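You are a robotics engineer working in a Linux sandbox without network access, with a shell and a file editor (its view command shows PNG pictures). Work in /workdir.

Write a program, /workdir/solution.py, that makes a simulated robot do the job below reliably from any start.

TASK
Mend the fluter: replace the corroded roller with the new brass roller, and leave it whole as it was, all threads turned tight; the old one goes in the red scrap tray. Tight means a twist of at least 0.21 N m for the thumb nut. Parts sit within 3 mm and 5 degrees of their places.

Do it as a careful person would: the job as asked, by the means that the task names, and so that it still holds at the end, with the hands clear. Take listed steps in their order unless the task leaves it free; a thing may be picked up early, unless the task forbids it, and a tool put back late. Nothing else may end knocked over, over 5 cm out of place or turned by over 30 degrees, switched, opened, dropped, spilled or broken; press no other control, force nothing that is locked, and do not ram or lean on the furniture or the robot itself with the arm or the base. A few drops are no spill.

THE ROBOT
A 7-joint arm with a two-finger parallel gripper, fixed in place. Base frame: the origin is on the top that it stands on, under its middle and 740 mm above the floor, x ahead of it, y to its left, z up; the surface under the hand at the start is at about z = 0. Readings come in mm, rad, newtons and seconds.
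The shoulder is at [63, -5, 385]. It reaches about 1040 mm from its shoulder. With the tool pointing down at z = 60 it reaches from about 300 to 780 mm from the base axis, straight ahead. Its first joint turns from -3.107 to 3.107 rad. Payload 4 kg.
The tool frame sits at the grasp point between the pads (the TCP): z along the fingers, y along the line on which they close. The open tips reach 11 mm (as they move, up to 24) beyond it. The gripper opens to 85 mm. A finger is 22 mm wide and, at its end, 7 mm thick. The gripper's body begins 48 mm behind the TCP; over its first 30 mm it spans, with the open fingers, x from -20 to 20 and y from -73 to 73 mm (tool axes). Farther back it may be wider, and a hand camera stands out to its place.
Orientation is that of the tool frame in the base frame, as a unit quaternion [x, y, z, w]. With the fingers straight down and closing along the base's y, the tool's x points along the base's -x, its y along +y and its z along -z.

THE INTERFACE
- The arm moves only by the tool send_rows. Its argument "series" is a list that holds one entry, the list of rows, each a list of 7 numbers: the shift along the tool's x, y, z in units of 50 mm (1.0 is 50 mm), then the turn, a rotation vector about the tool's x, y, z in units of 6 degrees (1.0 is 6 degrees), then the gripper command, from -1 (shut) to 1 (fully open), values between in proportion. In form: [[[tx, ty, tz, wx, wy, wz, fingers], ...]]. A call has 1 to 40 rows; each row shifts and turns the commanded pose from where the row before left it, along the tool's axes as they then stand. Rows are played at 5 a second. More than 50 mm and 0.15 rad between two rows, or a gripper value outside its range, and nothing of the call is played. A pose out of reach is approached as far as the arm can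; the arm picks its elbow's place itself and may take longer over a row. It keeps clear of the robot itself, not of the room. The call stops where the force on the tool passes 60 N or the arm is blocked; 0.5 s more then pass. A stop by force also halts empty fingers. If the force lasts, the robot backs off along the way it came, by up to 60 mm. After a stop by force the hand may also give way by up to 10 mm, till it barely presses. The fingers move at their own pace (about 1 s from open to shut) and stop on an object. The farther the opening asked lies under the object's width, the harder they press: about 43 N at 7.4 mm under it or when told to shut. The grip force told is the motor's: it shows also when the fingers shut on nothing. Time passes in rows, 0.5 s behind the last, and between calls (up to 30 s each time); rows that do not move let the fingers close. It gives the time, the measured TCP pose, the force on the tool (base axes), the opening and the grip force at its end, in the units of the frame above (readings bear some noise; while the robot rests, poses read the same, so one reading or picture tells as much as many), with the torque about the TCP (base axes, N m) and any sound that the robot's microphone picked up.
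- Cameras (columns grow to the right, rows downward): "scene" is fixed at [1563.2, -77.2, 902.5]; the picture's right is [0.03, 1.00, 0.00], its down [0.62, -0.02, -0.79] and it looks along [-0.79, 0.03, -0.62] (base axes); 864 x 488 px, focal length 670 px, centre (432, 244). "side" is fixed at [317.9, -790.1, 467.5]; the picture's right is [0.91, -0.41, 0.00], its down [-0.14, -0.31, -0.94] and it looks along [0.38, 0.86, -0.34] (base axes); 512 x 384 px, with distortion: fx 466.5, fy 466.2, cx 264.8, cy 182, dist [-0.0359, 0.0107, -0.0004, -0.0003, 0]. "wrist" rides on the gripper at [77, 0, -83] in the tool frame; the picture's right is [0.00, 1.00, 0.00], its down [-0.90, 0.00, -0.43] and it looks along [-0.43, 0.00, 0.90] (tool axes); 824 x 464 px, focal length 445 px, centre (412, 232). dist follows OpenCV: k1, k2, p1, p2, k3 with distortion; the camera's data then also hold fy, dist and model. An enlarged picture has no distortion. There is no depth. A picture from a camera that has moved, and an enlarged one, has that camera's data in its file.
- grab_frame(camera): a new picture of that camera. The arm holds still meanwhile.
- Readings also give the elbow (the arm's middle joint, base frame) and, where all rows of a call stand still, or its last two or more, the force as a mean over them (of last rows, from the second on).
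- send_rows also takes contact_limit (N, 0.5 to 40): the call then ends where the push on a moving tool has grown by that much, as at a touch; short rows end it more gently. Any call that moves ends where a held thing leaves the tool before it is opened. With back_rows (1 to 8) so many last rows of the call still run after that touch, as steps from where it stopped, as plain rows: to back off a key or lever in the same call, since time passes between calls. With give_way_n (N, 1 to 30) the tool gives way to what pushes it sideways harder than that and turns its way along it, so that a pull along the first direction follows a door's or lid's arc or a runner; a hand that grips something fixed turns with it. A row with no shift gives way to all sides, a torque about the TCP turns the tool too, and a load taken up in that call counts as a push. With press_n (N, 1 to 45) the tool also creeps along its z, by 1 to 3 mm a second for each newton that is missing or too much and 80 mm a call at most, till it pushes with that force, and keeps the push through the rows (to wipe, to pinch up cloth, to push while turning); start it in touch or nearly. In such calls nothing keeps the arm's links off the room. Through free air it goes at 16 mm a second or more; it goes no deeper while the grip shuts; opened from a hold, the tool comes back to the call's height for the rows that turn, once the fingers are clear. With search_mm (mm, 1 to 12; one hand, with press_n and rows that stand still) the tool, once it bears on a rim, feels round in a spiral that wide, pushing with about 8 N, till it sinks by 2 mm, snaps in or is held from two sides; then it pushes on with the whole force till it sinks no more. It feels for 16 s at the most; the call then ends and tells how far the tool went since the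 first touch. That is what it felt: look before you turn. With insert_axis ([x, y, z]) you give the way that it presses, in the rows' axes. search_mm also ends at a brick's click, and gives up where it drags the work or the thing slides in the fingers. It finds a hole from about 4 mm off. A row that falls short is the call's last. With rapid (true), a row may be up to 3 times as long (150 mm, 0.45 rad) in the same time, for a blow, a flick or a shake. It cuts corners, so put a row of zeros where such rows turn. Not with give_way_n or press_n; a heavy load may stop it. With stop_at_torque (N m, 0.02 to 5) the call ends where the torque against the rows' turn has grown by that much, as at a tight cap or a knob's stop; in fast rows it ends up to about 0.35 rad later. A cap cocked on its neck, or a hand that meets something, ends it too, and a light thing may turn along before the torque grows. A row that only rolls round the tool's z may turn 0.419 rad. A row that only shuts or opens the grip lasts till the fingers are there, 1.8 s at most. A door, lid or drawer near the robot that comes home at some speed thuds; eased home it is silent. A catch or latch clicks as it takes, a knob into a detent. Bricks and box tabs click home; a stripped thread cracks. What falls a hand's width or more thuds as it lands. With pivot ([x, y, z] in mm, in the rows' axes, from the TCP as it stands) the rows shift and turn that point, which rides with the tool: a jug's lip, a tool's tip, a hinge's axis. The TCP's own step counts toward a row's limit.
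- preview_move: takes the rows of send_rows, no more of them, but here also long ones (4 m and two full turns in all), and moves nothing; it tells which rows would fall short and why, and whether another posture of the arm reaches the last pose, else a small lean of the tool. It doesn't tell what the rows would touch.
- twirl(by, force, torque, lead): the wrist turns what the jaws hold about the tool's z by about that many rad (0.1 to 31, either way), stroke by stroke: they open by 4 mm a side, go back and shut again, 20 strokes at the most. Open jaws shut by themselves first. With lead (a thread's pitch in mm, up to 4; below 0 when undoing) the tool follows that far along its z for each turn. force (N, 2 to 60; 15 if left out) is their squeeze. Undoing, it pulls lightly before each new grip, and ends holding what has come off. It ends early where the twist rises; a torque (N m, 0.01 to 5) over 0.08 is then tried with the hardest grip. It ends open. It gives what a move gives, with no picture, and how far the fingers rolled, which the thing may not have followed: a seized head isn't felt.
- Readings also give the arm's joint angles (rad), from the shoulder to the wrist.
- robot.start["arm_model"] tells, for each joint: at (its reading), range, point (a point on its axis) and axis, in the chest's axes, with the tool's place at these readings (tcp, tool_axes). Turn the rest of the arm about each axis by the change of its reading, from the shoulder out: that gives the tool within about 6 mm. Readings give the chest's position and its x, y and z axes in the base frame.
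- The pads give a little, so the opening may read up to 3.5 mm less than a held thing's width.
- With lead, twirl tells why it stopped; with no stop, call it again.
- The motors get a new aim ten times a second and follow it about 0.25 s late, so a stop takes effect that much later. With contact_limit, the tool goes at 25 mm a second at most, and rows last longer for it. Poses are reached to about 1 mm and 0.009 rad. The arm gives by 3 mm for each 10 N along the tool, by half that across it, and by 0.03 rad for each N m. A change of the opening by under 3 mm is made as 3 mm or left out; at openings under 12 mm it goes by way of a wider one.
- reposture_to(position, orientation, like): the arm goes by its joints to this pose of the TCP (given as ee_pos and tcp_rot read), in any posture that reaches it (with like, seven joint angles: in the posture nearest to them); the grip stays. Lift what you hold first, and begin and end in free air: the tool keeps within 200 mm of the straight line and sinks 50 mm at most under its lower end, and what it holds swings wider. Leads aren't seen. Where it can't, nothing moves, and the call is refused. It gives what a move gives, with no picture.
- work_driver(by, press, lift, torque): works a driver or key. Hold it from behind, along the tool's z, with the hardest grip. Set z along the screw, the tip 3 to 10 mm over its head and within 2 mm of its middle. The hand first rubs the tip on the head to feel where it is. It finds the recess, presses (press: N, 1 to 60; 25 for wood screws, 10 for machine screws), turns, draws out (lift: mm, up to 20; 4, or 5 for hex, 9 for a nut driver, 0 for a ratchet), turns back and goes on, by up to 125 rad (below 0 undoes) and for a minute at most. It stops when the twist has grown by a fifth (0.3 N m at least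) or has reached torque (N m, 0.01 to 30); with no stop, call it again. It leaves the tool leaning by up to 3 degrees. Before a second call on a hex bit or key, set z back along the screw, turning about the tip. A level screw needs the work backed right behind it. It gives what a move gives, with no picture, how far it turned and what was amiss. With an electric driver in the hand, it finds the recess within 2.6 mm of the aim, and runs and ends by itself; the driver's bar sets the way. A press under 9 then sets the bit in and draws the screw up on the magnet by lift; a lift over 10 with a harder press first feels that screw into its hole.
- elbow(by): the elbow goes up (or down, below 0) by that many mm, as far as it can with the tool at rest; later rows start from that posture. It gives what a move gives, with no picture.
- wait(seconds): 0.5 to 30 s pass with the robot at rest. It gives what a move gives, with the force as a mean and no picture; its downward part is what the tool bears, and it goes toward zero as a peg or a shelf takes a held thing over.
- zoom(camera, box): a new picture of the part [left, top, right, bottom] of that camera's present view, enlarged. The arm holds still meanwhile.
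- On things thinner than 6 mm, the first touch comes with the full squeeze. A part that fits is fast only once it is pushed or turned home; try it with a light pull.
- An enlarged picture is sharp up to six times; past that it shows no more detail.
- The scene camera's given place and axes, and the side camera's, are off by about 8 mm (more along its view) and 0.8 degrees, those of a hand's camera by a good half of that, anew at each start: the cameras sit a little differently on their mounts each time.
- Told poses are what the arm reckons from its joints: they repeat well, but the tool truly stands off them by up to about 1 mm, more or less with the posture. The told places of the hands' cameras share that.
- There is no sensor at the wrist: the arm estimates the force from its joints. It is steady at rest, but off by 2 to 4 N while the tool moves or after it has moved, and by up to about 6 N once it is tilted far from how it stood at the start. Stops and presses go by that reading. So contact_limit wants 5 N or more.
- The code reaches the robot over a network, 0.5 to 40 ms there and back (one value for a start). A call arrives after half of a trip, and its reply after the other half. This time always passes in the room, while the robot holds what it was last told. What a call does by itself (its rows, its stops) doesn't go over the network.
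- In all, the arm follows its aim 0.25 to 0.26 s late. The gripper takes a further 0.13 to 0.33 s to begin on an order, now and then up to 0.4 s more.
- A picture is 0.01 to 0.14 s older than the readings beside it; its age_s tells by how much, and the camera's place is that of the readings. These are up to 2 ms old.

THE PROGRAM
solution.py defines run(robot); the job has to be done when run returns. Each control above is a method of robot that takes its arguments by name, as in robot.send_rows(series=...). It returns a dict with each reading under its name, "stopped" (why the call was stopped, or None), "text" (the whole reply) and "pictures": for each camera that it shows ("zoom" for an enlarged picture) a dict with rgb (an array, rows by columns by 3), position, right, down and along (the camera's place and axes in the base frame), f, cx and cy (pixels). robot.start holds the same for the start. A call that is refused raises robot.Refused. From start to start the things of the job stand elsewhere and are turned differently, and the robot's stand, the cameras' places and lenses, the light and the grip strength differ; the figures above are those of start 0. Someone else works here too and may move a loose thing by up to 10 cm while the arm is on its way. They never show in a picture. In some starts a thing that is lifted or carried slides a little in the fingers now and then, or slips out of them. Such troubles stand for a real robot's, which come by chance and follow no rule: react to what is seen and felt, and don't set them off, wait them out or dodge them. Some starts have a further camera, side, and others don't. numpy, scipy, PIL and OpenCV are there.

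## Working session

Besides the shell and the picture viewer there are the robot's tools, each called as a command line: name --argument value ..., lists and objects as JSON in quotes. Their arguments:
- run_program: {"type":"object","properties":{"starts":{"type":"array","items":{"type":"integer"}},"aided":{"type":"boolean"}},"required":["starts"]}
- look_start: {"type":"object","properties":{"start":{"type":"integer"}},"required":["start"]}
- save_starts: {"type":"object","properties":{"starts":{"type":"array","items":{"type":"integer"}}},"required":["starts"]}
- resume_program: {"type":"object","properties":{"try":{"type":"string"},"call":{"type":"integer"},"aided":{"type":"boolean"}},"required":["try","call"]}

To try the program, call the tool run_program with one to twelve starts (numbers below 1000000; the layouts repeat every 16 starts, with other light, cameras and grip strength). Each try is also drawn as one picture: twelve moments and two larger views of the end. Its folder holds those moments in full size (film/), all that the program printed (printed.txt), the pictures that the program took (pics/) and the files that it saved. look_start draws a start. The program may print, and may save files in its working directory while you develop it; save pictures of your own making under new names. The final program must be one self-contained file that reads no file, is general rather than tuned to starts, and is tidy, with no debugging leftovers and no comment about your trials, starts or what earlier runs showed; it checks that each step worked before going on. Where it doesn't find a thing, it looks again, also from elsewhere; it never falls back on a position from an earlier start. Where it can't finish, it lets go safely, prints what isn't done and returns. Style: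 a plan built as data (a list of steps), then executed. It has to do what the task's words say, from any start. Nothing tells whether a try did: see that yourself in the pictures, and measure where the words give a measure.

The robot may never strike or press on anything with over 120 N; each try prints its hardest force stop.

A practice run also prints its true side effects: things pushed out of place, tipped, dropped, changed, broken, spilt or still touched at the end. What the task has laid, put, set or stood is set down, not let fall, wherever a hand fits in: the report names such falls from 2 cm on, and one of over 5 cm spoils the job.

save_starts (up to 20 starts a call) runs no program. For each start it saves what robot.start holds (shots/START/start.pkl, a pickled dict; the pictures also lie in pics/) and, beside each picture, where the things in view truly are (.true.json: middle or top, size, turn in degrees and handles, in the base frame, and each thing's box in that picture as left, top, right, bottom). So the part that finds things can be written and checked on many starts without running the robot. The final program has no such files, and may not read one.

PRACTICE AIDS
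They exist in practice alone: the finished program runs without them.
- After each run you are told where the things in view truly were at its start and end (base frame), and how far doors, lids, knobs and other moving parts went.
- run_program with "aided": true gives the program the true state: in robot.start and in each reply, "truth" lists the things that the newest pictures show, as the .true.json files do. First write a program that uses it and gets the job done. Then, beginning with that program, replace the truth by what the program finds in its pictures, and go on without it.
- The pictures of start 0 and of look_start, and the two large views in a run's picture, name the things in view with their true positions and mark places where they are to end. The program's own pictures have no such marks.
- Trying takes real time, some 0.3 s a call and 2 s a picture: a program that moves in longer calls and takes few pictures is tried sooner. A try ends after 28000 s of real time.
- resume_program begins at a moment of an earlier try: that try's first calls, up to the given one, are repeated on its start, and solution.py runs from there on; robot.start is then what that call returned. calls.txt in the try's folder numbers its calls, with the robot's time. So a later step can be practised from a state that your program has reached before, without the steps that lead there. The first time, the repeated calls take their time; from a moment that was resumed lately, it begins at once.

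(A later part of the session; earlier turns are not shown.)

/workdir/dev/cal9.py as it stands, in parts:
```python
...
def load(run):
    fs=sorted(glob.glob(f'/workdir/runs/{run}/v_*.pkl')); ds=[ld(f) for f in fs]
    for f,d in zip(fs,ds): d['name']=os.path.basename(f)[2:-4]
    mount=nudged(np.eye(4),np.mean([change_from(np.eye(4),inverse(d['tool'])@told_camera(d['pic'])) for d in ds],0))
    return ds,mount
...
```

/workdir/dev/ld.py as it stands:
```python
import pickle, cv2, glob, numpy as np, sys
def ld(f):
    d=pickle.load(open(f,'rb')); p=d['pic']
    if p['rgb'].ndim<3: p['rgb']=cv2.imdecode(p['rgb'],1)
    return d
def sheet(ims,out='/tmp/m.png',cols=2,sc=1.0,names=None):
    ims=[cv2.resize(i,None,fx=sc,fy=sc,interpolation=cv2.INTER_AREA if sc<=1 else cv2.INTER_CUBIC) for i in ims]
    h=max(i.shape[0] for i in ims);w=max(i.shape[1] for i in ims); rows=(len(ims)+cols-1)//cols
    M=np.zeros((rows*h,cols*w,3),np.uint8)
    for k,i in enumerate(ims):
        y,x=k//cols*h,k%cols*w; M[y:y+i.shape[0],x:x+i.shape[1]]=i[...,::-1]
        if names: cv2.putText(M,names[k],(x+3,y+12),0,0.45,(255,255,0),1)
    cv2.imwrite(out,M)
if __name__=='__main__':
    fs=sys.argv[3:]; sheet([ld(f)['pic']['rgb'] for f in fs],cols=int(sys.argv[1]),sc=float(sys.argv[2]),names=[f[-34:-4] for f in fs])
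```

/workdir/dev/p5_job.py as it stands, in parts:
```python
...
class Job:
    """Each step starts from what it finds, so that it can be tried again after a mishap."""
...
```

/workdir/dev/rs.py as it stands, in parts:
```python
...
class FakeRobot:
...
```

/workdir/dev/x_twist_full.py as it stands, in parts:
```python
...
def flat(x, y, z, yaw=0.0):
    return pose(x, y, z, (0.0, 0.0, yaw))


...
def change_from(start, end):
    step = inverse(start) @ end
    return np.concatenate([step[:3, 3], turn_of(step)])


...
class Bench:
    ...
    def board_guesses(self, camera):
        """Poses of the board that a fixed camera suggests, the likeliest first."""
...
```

```bash
cd /workdir; ls runs/043_start74/pics | head -20; head -24 runs/043_start74/calls.txt; cat dev/p3_fit.py
```

```text
000_scene.json
000_scene.png
000_side.json
000_side.png
000_wrist.json
000_wrist.png
001_scene.json
001_scene.png
005_wrist.json
005_wrist.png
009_wrist.json
009_wrist.png
013_wrist.json
013_wrist.png
014_side.json
014_side.png
018_wrist.json
018_wrist.png
021_wrist.json
021_wrist.png
1 0.1 s grab_frame
2 8.0 s send_rows
3 8.7 s send_rows
4 8.7 s grab_frame
5 15.7 s send_rows
6 16.4 s send_rows
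7 16.4 s grab_frame
8 23.0 s send_rows
9 23.7 s send_rows
10 23.7 s grab_frame
11 25.3 s grab_frame
12 27.7 s send_rows
13 28.4 s send_rows
14 28.4 s grab_frame
15 31.3 s send_rows
16 32.0 s send_rows
17 32.0 s grab_frame
18 35.0 s send_rows
19 35.7 s send_rows
20 35.7 s grab_frame
21 38.8 s send_rows
22 39.5 s send_rows
23 39.5 s grab_frame
24 41.4 s send_rows

# ----------------------------------------------------------------------------------------------
# Fitting shapes to the edges in pictures
# ----------------------------------------------------------------------------------------------

PIXEL_NOISE = 1.5
FAINTEST_EDGE = 2.5
FEWEST_POINTS = 14


class View:
    """One picture with its camera; for the hand's camera also the tool's pose and the fingers."""

    def __init__(self, picture, mount=None, opening=None):
        rgb = np.ascontiguousarray(picture["rgb"])
        self.f, self.centre = picture["f"], np.array([picture["cx"], picture["cy"]]) - 0.5
        if picture.get("dist") is not None:
            lens = np.array([[self.f, 0, self.centre[0]], [0, picture.get("fy", self.f), self.centre[1]], [0, 0, 1]])
            rgb = cv2.undistort(rgb, lens, np.array(picture["dist"], float), None,
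                                np.array([[self.f, 0, self.centre[0]], [0, self.f, self.centre[1]], [0, 0, 1]]))
        self.image = cv2.GaussianBlur(rgb.astype(np.float32), (0, 0), 0.7)
        self.told = told_camera(picture)
        self.camera, self.tool, self.fingers = self.told, None, None
        self.edge_maps, self.novelty = {}, 1.0
        if mount is not None:
            self.tool = self.told @ inverse(mount)
            self.fingers = Body("fingers", hand_solids(opening), held=True)

    def halved(self):
        """The view at half the size, in which flutes and knurls close to the camera blur into outlines."""
        small = copy.copy(self)
        small.image = cv2.GaussianBlur(cv2.resize(self.image, None, fx=0.5, fy=0.5, interpolation=cv2.INTER_AREA),
                                       (0, 0), 0.6)
        small.f, small.centre, small.edge_maps = self.f / 2, (self.centre + 0.5) / 2 - 0.5, {}
        return small

    def beside(self, bodies):
        """The view with the edges of these bodies faded out of its edge maps."""
        rest = copy.copy(self)
        rest.edge_maps, rest.novelty = {}, np.ones(self.image.shape[:2], np.float32)
        for body in bodies:
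            _, _, pixels, normals = self.outline(body, bodies)
            for pixel, along in zip(pixels, 4 * normals[:, ::-1] * (1, -1)):
                cv2.line(rest.novelty, *np.rint([pixel - along, pixel + along]).astype(int).tolist(), 0.3, 4)
        return rest

    def place_of(self, body):
        return self.tool @ body.pose if body.held else body.pose

    def project(self, points, body_pose=np.eye(4)):
        seen = carry(inverse(self.camera) @ body_pose, points)
        return seen[..., :2] / np.maximum(seen[..., 2:], 1.0) * self.f + self.centre

    def inside(self, pixels, border=3):
        height, width = self.image.shape[:2]
        return ((pixels > border) & (pixels < np.array([width, height]) - 1 - border)).all(axis=-1)

    def colours(self, pixels):
        pixels = pixels.astype(np.float32)
        return cv2.remap(self.image, pixels[..., 0], pixels[..., 1], cv2.INTER_LINEAR,
                         borderMode=cv2.BORDER_REPLICATE)

    def unhidden(self, points, others):
        """Which points (base frame) lie in the picture and behind none of the bodies."""
        shown = self.inside(self.project(points))
        for other in list(others) + [self.fingers] * (self.fingers is not None):
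            to_other = inverse(self.place_of(other))
            shown[shown] = ~other.crosses(carry(to_other, self.camera[:3, 3]), carry(to_other, points[shown]), -0.35)
        return shown

    def outline(self, body, others):
        """The body's visible edge points and directions (its own axes), and their pixels and normals."""
        place = self.place_of(body)
        eye = carry(inverse(place), self.camera[:3, 3])
        points, directions = body.outline(eye, 6.0 * min(length(eye), 400.0) / self.f)
        shown = self.inside(self.project(points, place)) if body is self.fingers else \
            self.unhidden(carry(place, points), [body] + [o for o in others if o is not body])
        points, directions = points[shown], directions[shown]
        pixels = self.project(points, place)
        along = self.project(points + 0.1 * directions, place) - pixels
        clear = length(along) > 0.025 * self.f / length(points - eye)
        along = along[clear] / length(along[clear])[:, None]
        return points[clear], directions[clear], pixels[clear], along[:, ::-1] * (1, -1)

    def edges_near(self, pixels, normals, reach):
        """For each pixel the offset along its normal to the likeliest edge, and that edge's strength."""
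        if len(pixels) == 0:
            return np.zeros(0), np.zeros(0)
        offsets = np.arange(-reach - 1.5, reach + 1.51, 0.5)
        line = pixels[:, None] + offsets[None, :, None] * normals[:, None]
        along = (normals[:, ::-1] * (1, -1))[:, None]
        profile = np.mean([self.colours(line + k * along) for k in (-2, -1, 0, 1, 2)], axis=0)
        slope = length(profile[:, 2:] - profile[:, :-2]) / np.sqrt(3)
        before, here, after = slope[:, :-2], slope[:, 1:-1], slope[:, 2:]
        offsets = offsets[2:-2]
        merit = np.sqrt(np.minimum(here, 30)) * np.exp(-0.5 * (offsets / reach) ** 2)
        merit *= (here >= before) & (here > after) & (here > FAINTEST_EDGE)
        best = np.arange(len(pixels)), merit.argmax(axis=1)
        fine = 0.25 * (after[best] - before[best]) / np.maximum(2 * here[best] - before[best] - after[best], 1e-3)
        return offsets[best[1]] + np.clip(fine, -0.25, 0.25), here[best] * (merit[best] > 0)

    def support(self, body, others):
        """The share of the body's visible edges that the picture shows; a body all but hidden gets none."""
        _, directions, pixels, normals = self.outline(body, others)
        if len(pixels) < FEWEST_POINTS:
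            return 0.0
        offsets, strengths = self.edges_near(pixels, normals, 2.0)
        return float(balanced(directions) @ (np.minimum(strengths / 6, 1) * np.clip(2.2 - np.abs(offsets), 0, 1)))

    def exposure(self, body, others):
        """The share of the body's outline that nothing else hides."""
        eye = carry(inverse(body.pose), self.camera[:3, 3])
        return self.unhidden(carry(body.pose, body.outline(eye, 4.0)[0]), [o for o in others if o is not body]).mean()

    def edge_map(self, slack):
        """For each of eight directions, how clear an edge runs that way within slack pixels."""
        if slack not in self.edge_maps:
            dx, dy = (cv2.Sobel(self.image, cv2.CV_32F, *order, scale=0.25) for order in ((1, 0), (0, 1)))
            xx, yy, xy = (dx * dx).mean(axis=2), (dy * dy).mean(axis=2), (dx * dy).mean(axis=2)
            strength, direction = np.sqrt(xx + yy), 0.5 * np.arctan2(-2 * xy, yy - xx)
            clearness = self.novelty * strength ** 2 / (strength ** 2 + 12.0 ** 2)
            window = cv2.getStructuringElement(cv2.MORPH_ELLIPSE, (2 * slack + 1,) * 2)
            maps = [cv2.dilate(clearness * np.clip(5 * np.cos(2 * (direction - k * np.pi / 8)) - 3.6, 0, 1), window)
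                    for k in range(8)]
            self.edge_maps[slack] = np.pad(maps, ((0, 0), (1, 1), (1, 1)), constant_values=0.3).astype(np.float32)
        return self.edge_maps[slack]

    def likeness(self, points, directions, places, slack):
        """For each place (base frame), how well the picture shows the edge points there."""
        maps, weights, scores = self.edge_map(slack), balanced(directions), []
        for first in range(0, len(places), 4000):
            seen = (inverse(self.camera) @ places[first:first + 4000]).astype(np.float32)
            x, y, z = (seen[:, :3, :3] @ points.T.astype(np.float32) + seen[:, :3, 3:]).transpose(1, 0, 2)
            dx, dy, dz = (seen[:, :3, :3] @ directions.T.astype(np.float32)).transpose(1, 0, 2)
            x, y = x / np.maximum(z, 1), y / np.maximum(z, 1)
            slot = np.rint(np.arctan2(dy - y * dz, dx - x * dz) * (8 / np.pi)).astype(int) % 8
            columns = np.clip(x * self.f + (self.centre[0] + 1.5), 0, maps.shape[2] - 1).astype(int)
            rows = np.clip(y * self.f + (self.centre[1] + 1.5), 0, maps.shape[1] - 1).astype(int)
            scores.append(maps[slot, rows, columns] @ weights)
        return np.concatenate(scores)

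    def slack_for(self, place, step):
        """The pixels that half a step of a search makes at that place."""
        return int(np.clip(round(0.5 * step * self.f / length(place[:3, 3] - self.camera[:3, 3])), 1, 12))


def balanced(directions):
    """Weights that let the edges along a body count as much as those across it."""
    along = np.abs(directions[:, 0]) > 0.7
    weights = 1 / (np.where(along, along.sum(), (~along).sum()) + 4.0)
    return weights / weights.sum()


def told_camera(picture):
    matrix = np.eye(4)
    axes = np.column_stack([picture["right"], picture["down"], picture["along"]])
    matrix[:3, :3] = Rotation.from_matrix(axes).as_matrix()
    matrix[:3, 3] = picture["position"]
    return matrix


def leverage(frame, points, pulls):
    """How the residuals change as the frame moves and turns in its own axes with the points fixed to it."""
    points, pulls = carry(inverse(frame), points), pulls @ frame[:3, :3]
    return np.hstack([pulls, np.cross(points, pulls)])


def fit(views, loose, others, reaches=(6, 4, 2.5, 2), mount_error=None, fingers=False):
    """Moves the loose bodies, given as {body: (expected pose, spread of its six freedoms)}, onto the edges.

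    With mount_error, the hand camera's error on its mount is fitted too, and returned.
    """
    calibrating = mount_error is not None
    slots = {body: slice(6 * k, 6 * k + 6) for k, body in enumerate(loose)}
    spreads = [spread for _, spread in loose.values()]
    slack = {view: np.eye(4) for view in views}
    if calibrating:
        spreads += [[5, 5, 5, 0.01, 0.01, 0.01]] + [[0.3, 0.3, 0.3, 1e-3, 1e-3, 1e-3]] * len(views)
        slots.update({key: slice(6 * k, 6 * k + 6) for k, key in enumerate(["mount", *views], len(loose))})
    stiffness = 1 / np.concatenate(spreads).astype(float) ** 2
    for reach in reaches:
        matches = []
        for view in views:
            for body in list(loose) + [view.fingers] * fingers:
                points, _, pixels, normals = view.outline(body, others)
                offsets, strengths = view.edges_near(pixels, normals, reach)
                weights = np.minimum(strengths / 10, 1)
                matches.append((view, body, points, normals, (pixels * normals).sum(1) + offsets, weights))
        for _ in range(4):
            drift = [change_from(expected, body.pose) for body, (expected, _) in loose.items()]
            if calibrating:
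                drift += [change_from(np.eye(4), m) for m in (mount_error, *slack.values())]
            normal, push = np.diag(stiffness), -stiffness * np.concatenate(drift)
            for view, body, points, normals, targets, weights in matches:
                place = view.place_of(body) if body.held else slack[view] @ body.pose
                points = carry(place, points)
                pixels = view.project(points)
                misses = (pixels * normals).sum(1) - targets
                depths = carry(inverse(view.camera), points)[:, 2:]
                outward = ((pixels - view.centre) * normals).sum(1, keepdims=True)
                pulls = np.hstack([view.f * normals, -outward]) / depths @ view.camera[:3, :3].T
                slopes = np.zeros((len(points), len(stiffness)))
                if body in slots:
                    slopes[:, slots[body]] = leverage(place, points, pulls)
                if calibrating:
                    slopes[:, slots["mount"]] = -leverage(view.camera, points, pulls)
                    slopes[:, slots[view]] = leverage(slack[view], points, pulls) * (not body.held)
                trust = weights / (1 + (misses / (0.35 * reach)) ** 2) ** 2 / PIXEL_NOISE ** 2
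                normal += slopes.T @ (slopes * trust[:, None])
                push -= slopes.T @ (misses * trust)
            change = np.linalg.solve(normal, push)
            for body in loose:
                body.pose = nudged(body.pose, change[slots[body]])
            if calibrating:
                mount_error = nudged(mount_error, change[slots["mount"]])
                for view in views:
                    slack[view] = nudged(slack[view], change[slots[view]])
                    view.camera = view.told @ mount_error
    return mount_error


def peaks(poses, scores, points, apart, count):
    """The best poses, no two of which put the points at nearly the same places."""
    order = np.argsort(-scores)[:3000]
    corners = points[:: max(1, len(points) // 8)]
    places = corners @ poses[order, :3, :3].transpose(0, 2, 1) + poses[order, None, :3, 3]
    found = []
    while len(order) and len(found) < count:
        found.append(poses[order[0]])
        other = length(places - places[0]).max(axis=1) > apart
        order, places = order[other], places[other]
    return found


def locate(view, body, others, reach, spread, step=1.5):
    """Searches round the body's pose, so far in each freedom, and fits it. Returns the support."""
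    start = body.pose
    points, directions, _, _ = view.outline(body, others)
    if len(points) < FEWEST_POINTS:
        return 0.0
    steps = [step] * 3 + [step / max(length(points).max(), 30.0)] * 3
    poses = start @ grid(*[span(*pair) for pair in zip(reach, steps)])
    places = view.tool @ poses if body.held else poses
    scores = view.likeness(points, directions, places, view.slack_for(view.place_of(body), step))
    scores -= 0.002 * length(poses[:, :3, 3] - start[:3, 3])
    results = []
    for candidate in [start] + peaks(poses, scores, points, 1.5 * step, 5):
        body.pose = candidate
        fit([view], {body: (candidate, spread)}, others, (4, 2.5, 2))
        results.append((view.support(body, others), body.pose))
    support, body.pose = max(results, key=lambda result: result[0])
    return support


def sightings(view, body, spots, yaws, step, count, lie=np.eye(4)):
    """The likeliest poses of the body, lying that way at one of the spots and turned by one of the yaws."""
    upward = lie[2, :3]
    points, directions = body.outline(1e4 * upward, 2.0)
    level = np.flatnonzero(np.abs(directions @ upward) < 0.9)
    level = level[::max(1, len(level) // 70)]
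    points, directions = points[level], directions[level]
    spots = spots[view.inside(view.project(spots))]
    if len(spots) == 0:
        return []
    poses = np.tile(grid(yaw=yaws) @ lie, (len(spots), 1, 1))
    poses[:, :3, 3] += np.repeat(spots, len(yaws), axis=0)
    slack = view.slack_for(flat(*np.median(spots, axis=0)), 1.4 * step)
    clutter = view.likeness(points, np.cross(directions, upward), poses, slack)
    return peaks(poses, view.likeness(points, directions, poses, slack) - 0.7 * clutter, points, 4 * step, count)


def triangulate(views, body, sighting, rises, slopes):
    """Of the poses that look like the sighting from the last view, the one that all views show best."""
    eye, ends = views[-1].camera[:3, 3], carry(sighting, [(-45, 0, 0), (45, 0, 0)])
    levels = np.reshape([ends[:, 2] + rise + slope * np.array([-45, 45]) for rise in rises for slope in slopes],
                        (-1, 2, 1))
    ends = eye + (ends - eye) * (levels - eye[2]) / (ends[:, 2:] - eye[2])
    way = ends[:, 1] - ends[:, 0]
    roll = np.full(len(way), np.arctan2(sighting[2, 1], sighting[2, 2]))
    turns = np.column_stack([roll, -np.arcsin(way[:, 2] / length(way)), np.arctan2(way[:, 1], way[:, 0])])
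    poses = np.tile(np.eye(4), (len(way), 1, 1))
    poses[:, :3, :3], poses[:, :3, 3] = Rotation.from_euler("xyz", turns).as_matrix(), ends.mean(axis=1)
    scores = -0.05 * np.abs(turns[:, 1])
    for view in views:
        points, directions = body.outline(carry(inverse(sighting), view.camera[:3, 3]), 4.0)
        scores += view.likeness(points, directions, poses, 2)
    return poses[scores.argmax()]


def best_shifted(views, body, others, starts, count):
    """Shifts each start to where all views show the body best. Returns the best few."""
    shifts, results = grid(span(15, 2.5), span(15, 2.5), span(9, 3)), []
    for body.pose in starts:
        poses = shifts @ body.pose
        outlines = [view.outline(body, others)[:2] for view in views]
        scores = np.sum([view.likeness(*outline, poses, 2) if len(outline[0]) >= FEWEST_POINTS
                         else np.full(len(poses), 0.3) for view, outline in zip(views, outlines)], axis=0)
        results.append((scores.max(), poses[scores.argmax()]))
    return [found for _, found in sorted(results, key=lambda result: -result[0])[:count]]
```

```bash
cd /workdir/dev; cat lib.py | head -40; cat > /tmp/g1.py <<'E'
import sys; sys.path.insert(0,'/workdir/dev')
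from rs import *
import time
def guesses(pic,cam='scene'):
    r=FakeRobot(); r.grab_frame=lambda camera:{'pictures':{camera:pic}}
    return Job(r).bench.board_guesses(cam)
B=flat(601,-7,0,np.radians(135))
for name in ('000_scene','001_scene'):
    f='/workdir/runs/043_start74/pics/'+name
    p=json.load(open(f+'.json')); p['rgb']=cv2.imread(f+'.png')[...,::-1]
    print(name,[np.round(change_from(B,g)[[0,1,5]]*[1,1,57.3]).tolist() for g in guesses(p)])
E
python3 /tmp/g1.py
```

```text
import sys,os,glob
_d=os.path.dirname(os.path.abspath(__file__))
for _f in sorted(glob.glob(_d+'/p[0-9]_*.py')): exec(compile(open(_f).read(),_f,'exec'))
from ld import ld,sheet
np.set_printoptions(suppress=True,linewidth=170,precision=2)
def draw(view,bodies,others,sc=1,reach=2):
    im=cv2.resize(np.clip(view.image,0,255).astype(np.uint8),None,fx=sc,fy=sc,interpolation=cv2.INTER_CUBIC)
    for b in bodies:
        _,_,px,n=view.outline(b,others); o,s=view.edges_near(px,n,reach)
        for p,oo,ss in zip(px,o,s):
            c=(0,255,255) if ss>0 and abs(oo)<1.5 else (255,0,255)
            cv2.circle(im,tuple(int(round(x)) for x in ((p+0.5)*sc-0.5)*16),16,c,-1,cv2.LINE_AA,4)
    return im
000_scene [[76.0, 21.0, -0.0], [69.0, 101.0, -5.0], [957.0, -201.0, -65.0], [70.0, 78.0, 174.0], [932.0, -213.0, 115.0], [80.0, -10.0, 180.0], [876.0, -245.0, -67.0], [852.0, -259.0, 111.0]]
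001_scene [[73.0, 18.0, 0.0], [1023.0, -222.0, -65.0], [68.0, 100.0, -5.0], [66.0, -2.0, -7.0], [69.0, 77.0, 174.0], [80.0, -10.0, 179.0], [1026.0, -226.0, 113.0], [64.0, -29.0, 173.0]]
```

View /workdir/runs/043_start74/pics/001_scene.png

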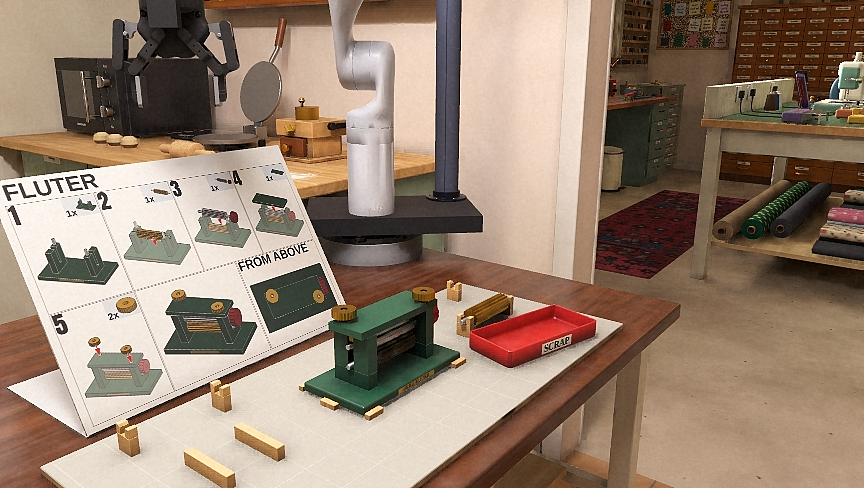

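save_starts --starts '[1000,1001,1002,1003,1004,1005,1006,1007,1008,1009,1010,1011,1012,1013,1014,1015,1016,1017,1018,1019]'

```text
shots/1000: start.pkl, pics/000_scene.true.json, pics/000_wrist.true.json, pics/000_side.true.json
shots/1001: start.pkl, pics/000_scene.true.json, pics/000_wrist.true.json, pics/000_side.true.json
shots/1002: start.pkl, pics/000_scene.true.json, pics/000_wrist.true.json, pics/000_side.true.json
shots/1003: start.pkl, pics/000_scene.true.json, pics/000_wrist.true.json, pics/000_side.true.json
shots/1004: start.pkl, pics/000_scene.true.json, pics/000_wrist.true.json, pics/000_side.true.json
shots/1005: start.pkl, pics/000_scene.true.json, pics/000_wrist.true.json, pics/000_side.true.json
shots/1006: start.pkl, pics/000_scene.true.json, pics/000_wrist.true.json, pics/000_side.true.json
shots/1007: start.pkl, pics/000_scene.true.json, pics/000_wrist.true.json, pics/000_side.true.json
shots/1008: start.pkl, pics/000_scene.true.json, pics/000_wrist.true.json, pics/000_side.true.json
shots/1009: start.pkl, pics/000_scene.true.json, pics/000_wrist.true.json, pics/000_side.true.json
shots/1010: start.pkl, pics/000_scene.true.json, pics/000_wrist.true.json, pics/000_side.true.json
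shots/1011: start.pkl, pics/000_scene.true.json, pics/000_wrist.true.json, pics/000_side.true.json
shots/1012: start.pkl, pics/000_scene.true.json, pics/000_wrist.true.json, pics/000_side.true.json
shots/1013: start.pkl, pics/000_scene.true.json, pics/000_wrist.true.json, pics/000_side.true.json
shots/1014: start.pkl, pics/000_scene.true.json, pics/000_wrist.true.json, pics/000_side.true.json
shots/1015: start.pkl, pics/000_scene.true.json, pics/000_wrist.true.json, pics/000_side.true.json
shots/1016: start.pkl, pics/000_scene.true.json, pics/000_wrist.true.json, pics/000_side.true.json
shots/1017: start.pkl, pics/000_scene.true.json, pics/000_wrist.true.json, pics/000_side.true.json
shots/1018: start.pkl, pics/000_scene.true.json, pics/000_wrist.true.json, pics/000_side.true.json
shots/1019: start.pkl, pics/000_scene.true.json, pics/000_wrist.true.json, pics/000_side.true.json
```

save_starts --starts '[1020,1021,1022,1023,1024,1025,1026,1027,1028,1029,1030,1031,1032,1033,1034,1035,1036,1037,1038,1039]'

```text
shots/1020: start.pkl, pics/000_scene.true.json, pics/000_wrist.true.json, pics/000_side.true.json
shots/1021: start.pkl, pics/000_scene.true.json, pics/000_wrist.true.json, pics/000_side.true.json
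shots/1022: start.pkl, pics/000_scene.true.json, pics/000_wrist.true.json, pics/000_side.true.json
shots/1023: start.pkl, pics/000_scene.true.json, pics/000_wrist.true.json, pics/000_side.true.json
shots/1024: start.pkl, pics/000_scene.true.json, pics/000_wrist.true.json, pics/000_side.true.json
shots/1025: start.pkl, pics/000_scene.true.json, pics/000_wrist.true.json, pics/000_side.true.json
shots/1026: start.pkl, pics/000_scene.true.json, pics/000_wrist.true.json, pics/000_side.true.json
shots/1027: start.pkl, pics/000_scene.true.json, pics/000_wrist.true.json, pics/000_side.true.json
shots/1028: start.pkl, pics/000_scene.true.json, pics/000_wrist.true.json, pics/000_side.true.json
shots/1029: start.pkl, pics/000_scene.true.json, pics/000_wrist.true.json, pics/000_side.true.json
shots/1030: start.pkl, pics/000_scene.true.json, pics/000_wrist.true.json, pics/000_side.true.json
shots/1031: start.pkl, pics/000_scene.true.json, pics/000_wrist.true.json, pics/000_side.true.json
shots/1032: start.pkl, pics/000_scene.true.json, pics/000_wrist.true.json, pics/000_side.true.json
shots/1033: start.pkl, pics/000_scene.true.json, pics/000_wrist.true.json, pics/000_side.true.json
shots/1034: start.pkl, pics/000_scene.true.json, pics/000_wrist.true.json, pics/000_side.true.json
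shots/1035: start.pkl, pics/000_scene.true.json, pics/000_wrist.true.json, pics/000_side.true.json
shots/1036: start.pkl, pics/000_scene.true.json, pics/000_wrist.true.json, pics/000_side.true.json
shots/1037: start.pkl, pics/000_scene.true.json, pics/000_wrist.true.json, pics/000_side.true.json
shots/1038: start.pkl, pics/000_scene.true.json, pics/000_wrist.true.json, pics/000_side.true.json
shots/1039: start.pkl, pics/000_scene.true.json, pics/000_wrist.true.json, pics/000_side.true.json
```

save_starts --starts '[1040,1041,1042,1043,1044,1045,1046,1047,1048,1049,1050,1051,1052,1053,1054,1055,1056,1057,1058,1059]'

```text
shots/1040: start.pkl, pics/000_scene.true.json, pics/000_wrist.true.json, pics/000_side.true.json
shots/1041: start.pkl, pics/000_scene.true.json, pics/000_wrist.true.json, pics/000_side.true.json
shots/1042: start.pkl, pics/000_scene.true.json, pics/000_wrist.true.json, pics/000_side.true.json
shots/1043: start.pkl, pics/000_scene.true.json, pics/000_wrist.true.json, pics/000_side.true.json
shots/1044: start.pkl, pics/000_scene.true.json, pics/000_wrist.true.json, pics/000_side.true.json
shots/1045: start.pkl, pics/000_scene.true.json, pics/000_wrist.true.json, pics/000_side.true.json
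shots/1046: start.pkl, pics/000_scene.true.json, pics/000_wrist.true.json, pics/000_side.true.json
shots/1047: start.pkl, pics/000_scene.true.json, pics/000_wrist.true.json, pics/000_side.true.json
shots/1048: start.pkl, pics/000_scene.true.json, pics/000_wrist.true.json, pics/000_side.true.json
shots/1049: start.pkl, pics/000_scene.true.json, pics/000_wrist.true.json, pics/000_side.true.json
shots/1050: start.pkl, pics/000_scene.true.json, pics/000_wrist.true.json, pics/000_side.true.json
shots/1051: start.pkl, pics/000_scene.true.json, pics/000_wrist.true.json, pics/000_side.true.json
shots/1052: start.pkl, pics/000_scene.true.json, pics/000_wrist.true.json, pics/000_side.true.json
shots/1053: start.pkl, pics/000_scene.true.json, pics/000_wrist.true.json, pics/000_side.true.json
shots/1054: start.pkl, pics/000_scene.true.json, pics/000_wrist.true.json, pics/000_side.true.json
shots/1055: start.pkl, pics/000_scene.true.json, pics/000_wrist.true.json, pics/000_side.true.json
shots/1056: start.pkl, pics/000_scene.true.json, pics/000_wrist.true.json, pics/000_side.true.json
shots/1057: start.pkl, pics/000_scene.true.json, pics/000_wrist.true.json, pics/000_side.true.json
shots/1058: start.pkl, pics/000_scene.true.json, pics/000_wrist.true.json, pics/000_side.true.json
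shots/1059: start.pkl, pics/000_scene.true.json, pics/000_wrist.true.json, pics/000_side.true.json
```

save_starts --starts '[1060,1061,1062,1063,1064,1065,1066,1067,1068,1069,1070,1071,1072,1073,1074,1075,1076,1077,1078,1079]'

```text
shots/1060: start.pkl, pics/000_scene.true.json, pics/000_wrist.true.json, pics/000_side.true.json
shots/1061: start.pkl, pics/000_scene.true.json, pics/000_wrist.true.json, pics/000_side.true.json
shots/1062: start.pkl, pics/000_scene.true.json, pics/000_wrist.true.json, pics/000_side.true.json
shots/1063: start.pkl, pics/000_scene.true.json, pics/000_wrist.true.json, pics/000_side.true.json
shots/1064: start.pkl, pics/000_scene.true.json, pics/000_wrist.true.json, pics/000_side.true.json
shots/1065: start.pkl, pics/000_scene.true.json, pics/000_wrist.true.json, pics/000_side.true.json
shots/1066: start.pkl, pics/000_scene.true.json, pics/000_wrist.true.json, pics/000_side.true.json
shots/1067: start.pkl, pics/000_scene.true.json, pics/000_wrist.true.json, pics/000_side.true.json
shots/1068: start.pkl, pics/000_scene.true.json, pics/000_wrist.true.json, pics/000_side.true.json
shots/1069: start.pkl, pics/000_scene.true.json, pics/000_wrist.true.json, pics/000_side.true.json
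shots/1070: start.pkl, pics/000_scene.true.json, pics/000_wrist.true.json, pics/000_side.true.json
shots/1071: start.pkl, pics/000_scene.true.json, pics/000_wrist.true.json, pics/000_side.true.json
shots/1072: start.pkl, pics/000_scene.true.json, pics/000_wrist.true.json, pics/000_side.true.json
shots/1073: start.pkl, pics/000_scene.true.json, pics/000_wrist.true.json, pics/000_side.true.json
shots/1074: start.pkl, pics/000_scene.true.json, pics/000_wrist.true.json, pics/000_side.true.json
shots/1075: start.pkl, pics/000_scene.true.json, pics/000_wrist.true.json, pics/000_side.true.json
shots/1076: start.pkl, pics/000_scene.true.json, pics/000_wrist.true.json, pics/000_side.true.json
shots/1077: start.pkl, pics/000_scene.true.json, pics/000_wrist.true.json, pics/000_side.true.json
shots/1078: start.pkl, pics/000_scene.true.json, pics/000_wrist.true.json, pics/000_side.true.json
shots/1079: start.pkl, pics/000_scene.true.json, pics/000_wrist.true.json, pics/000_side.true.json
```

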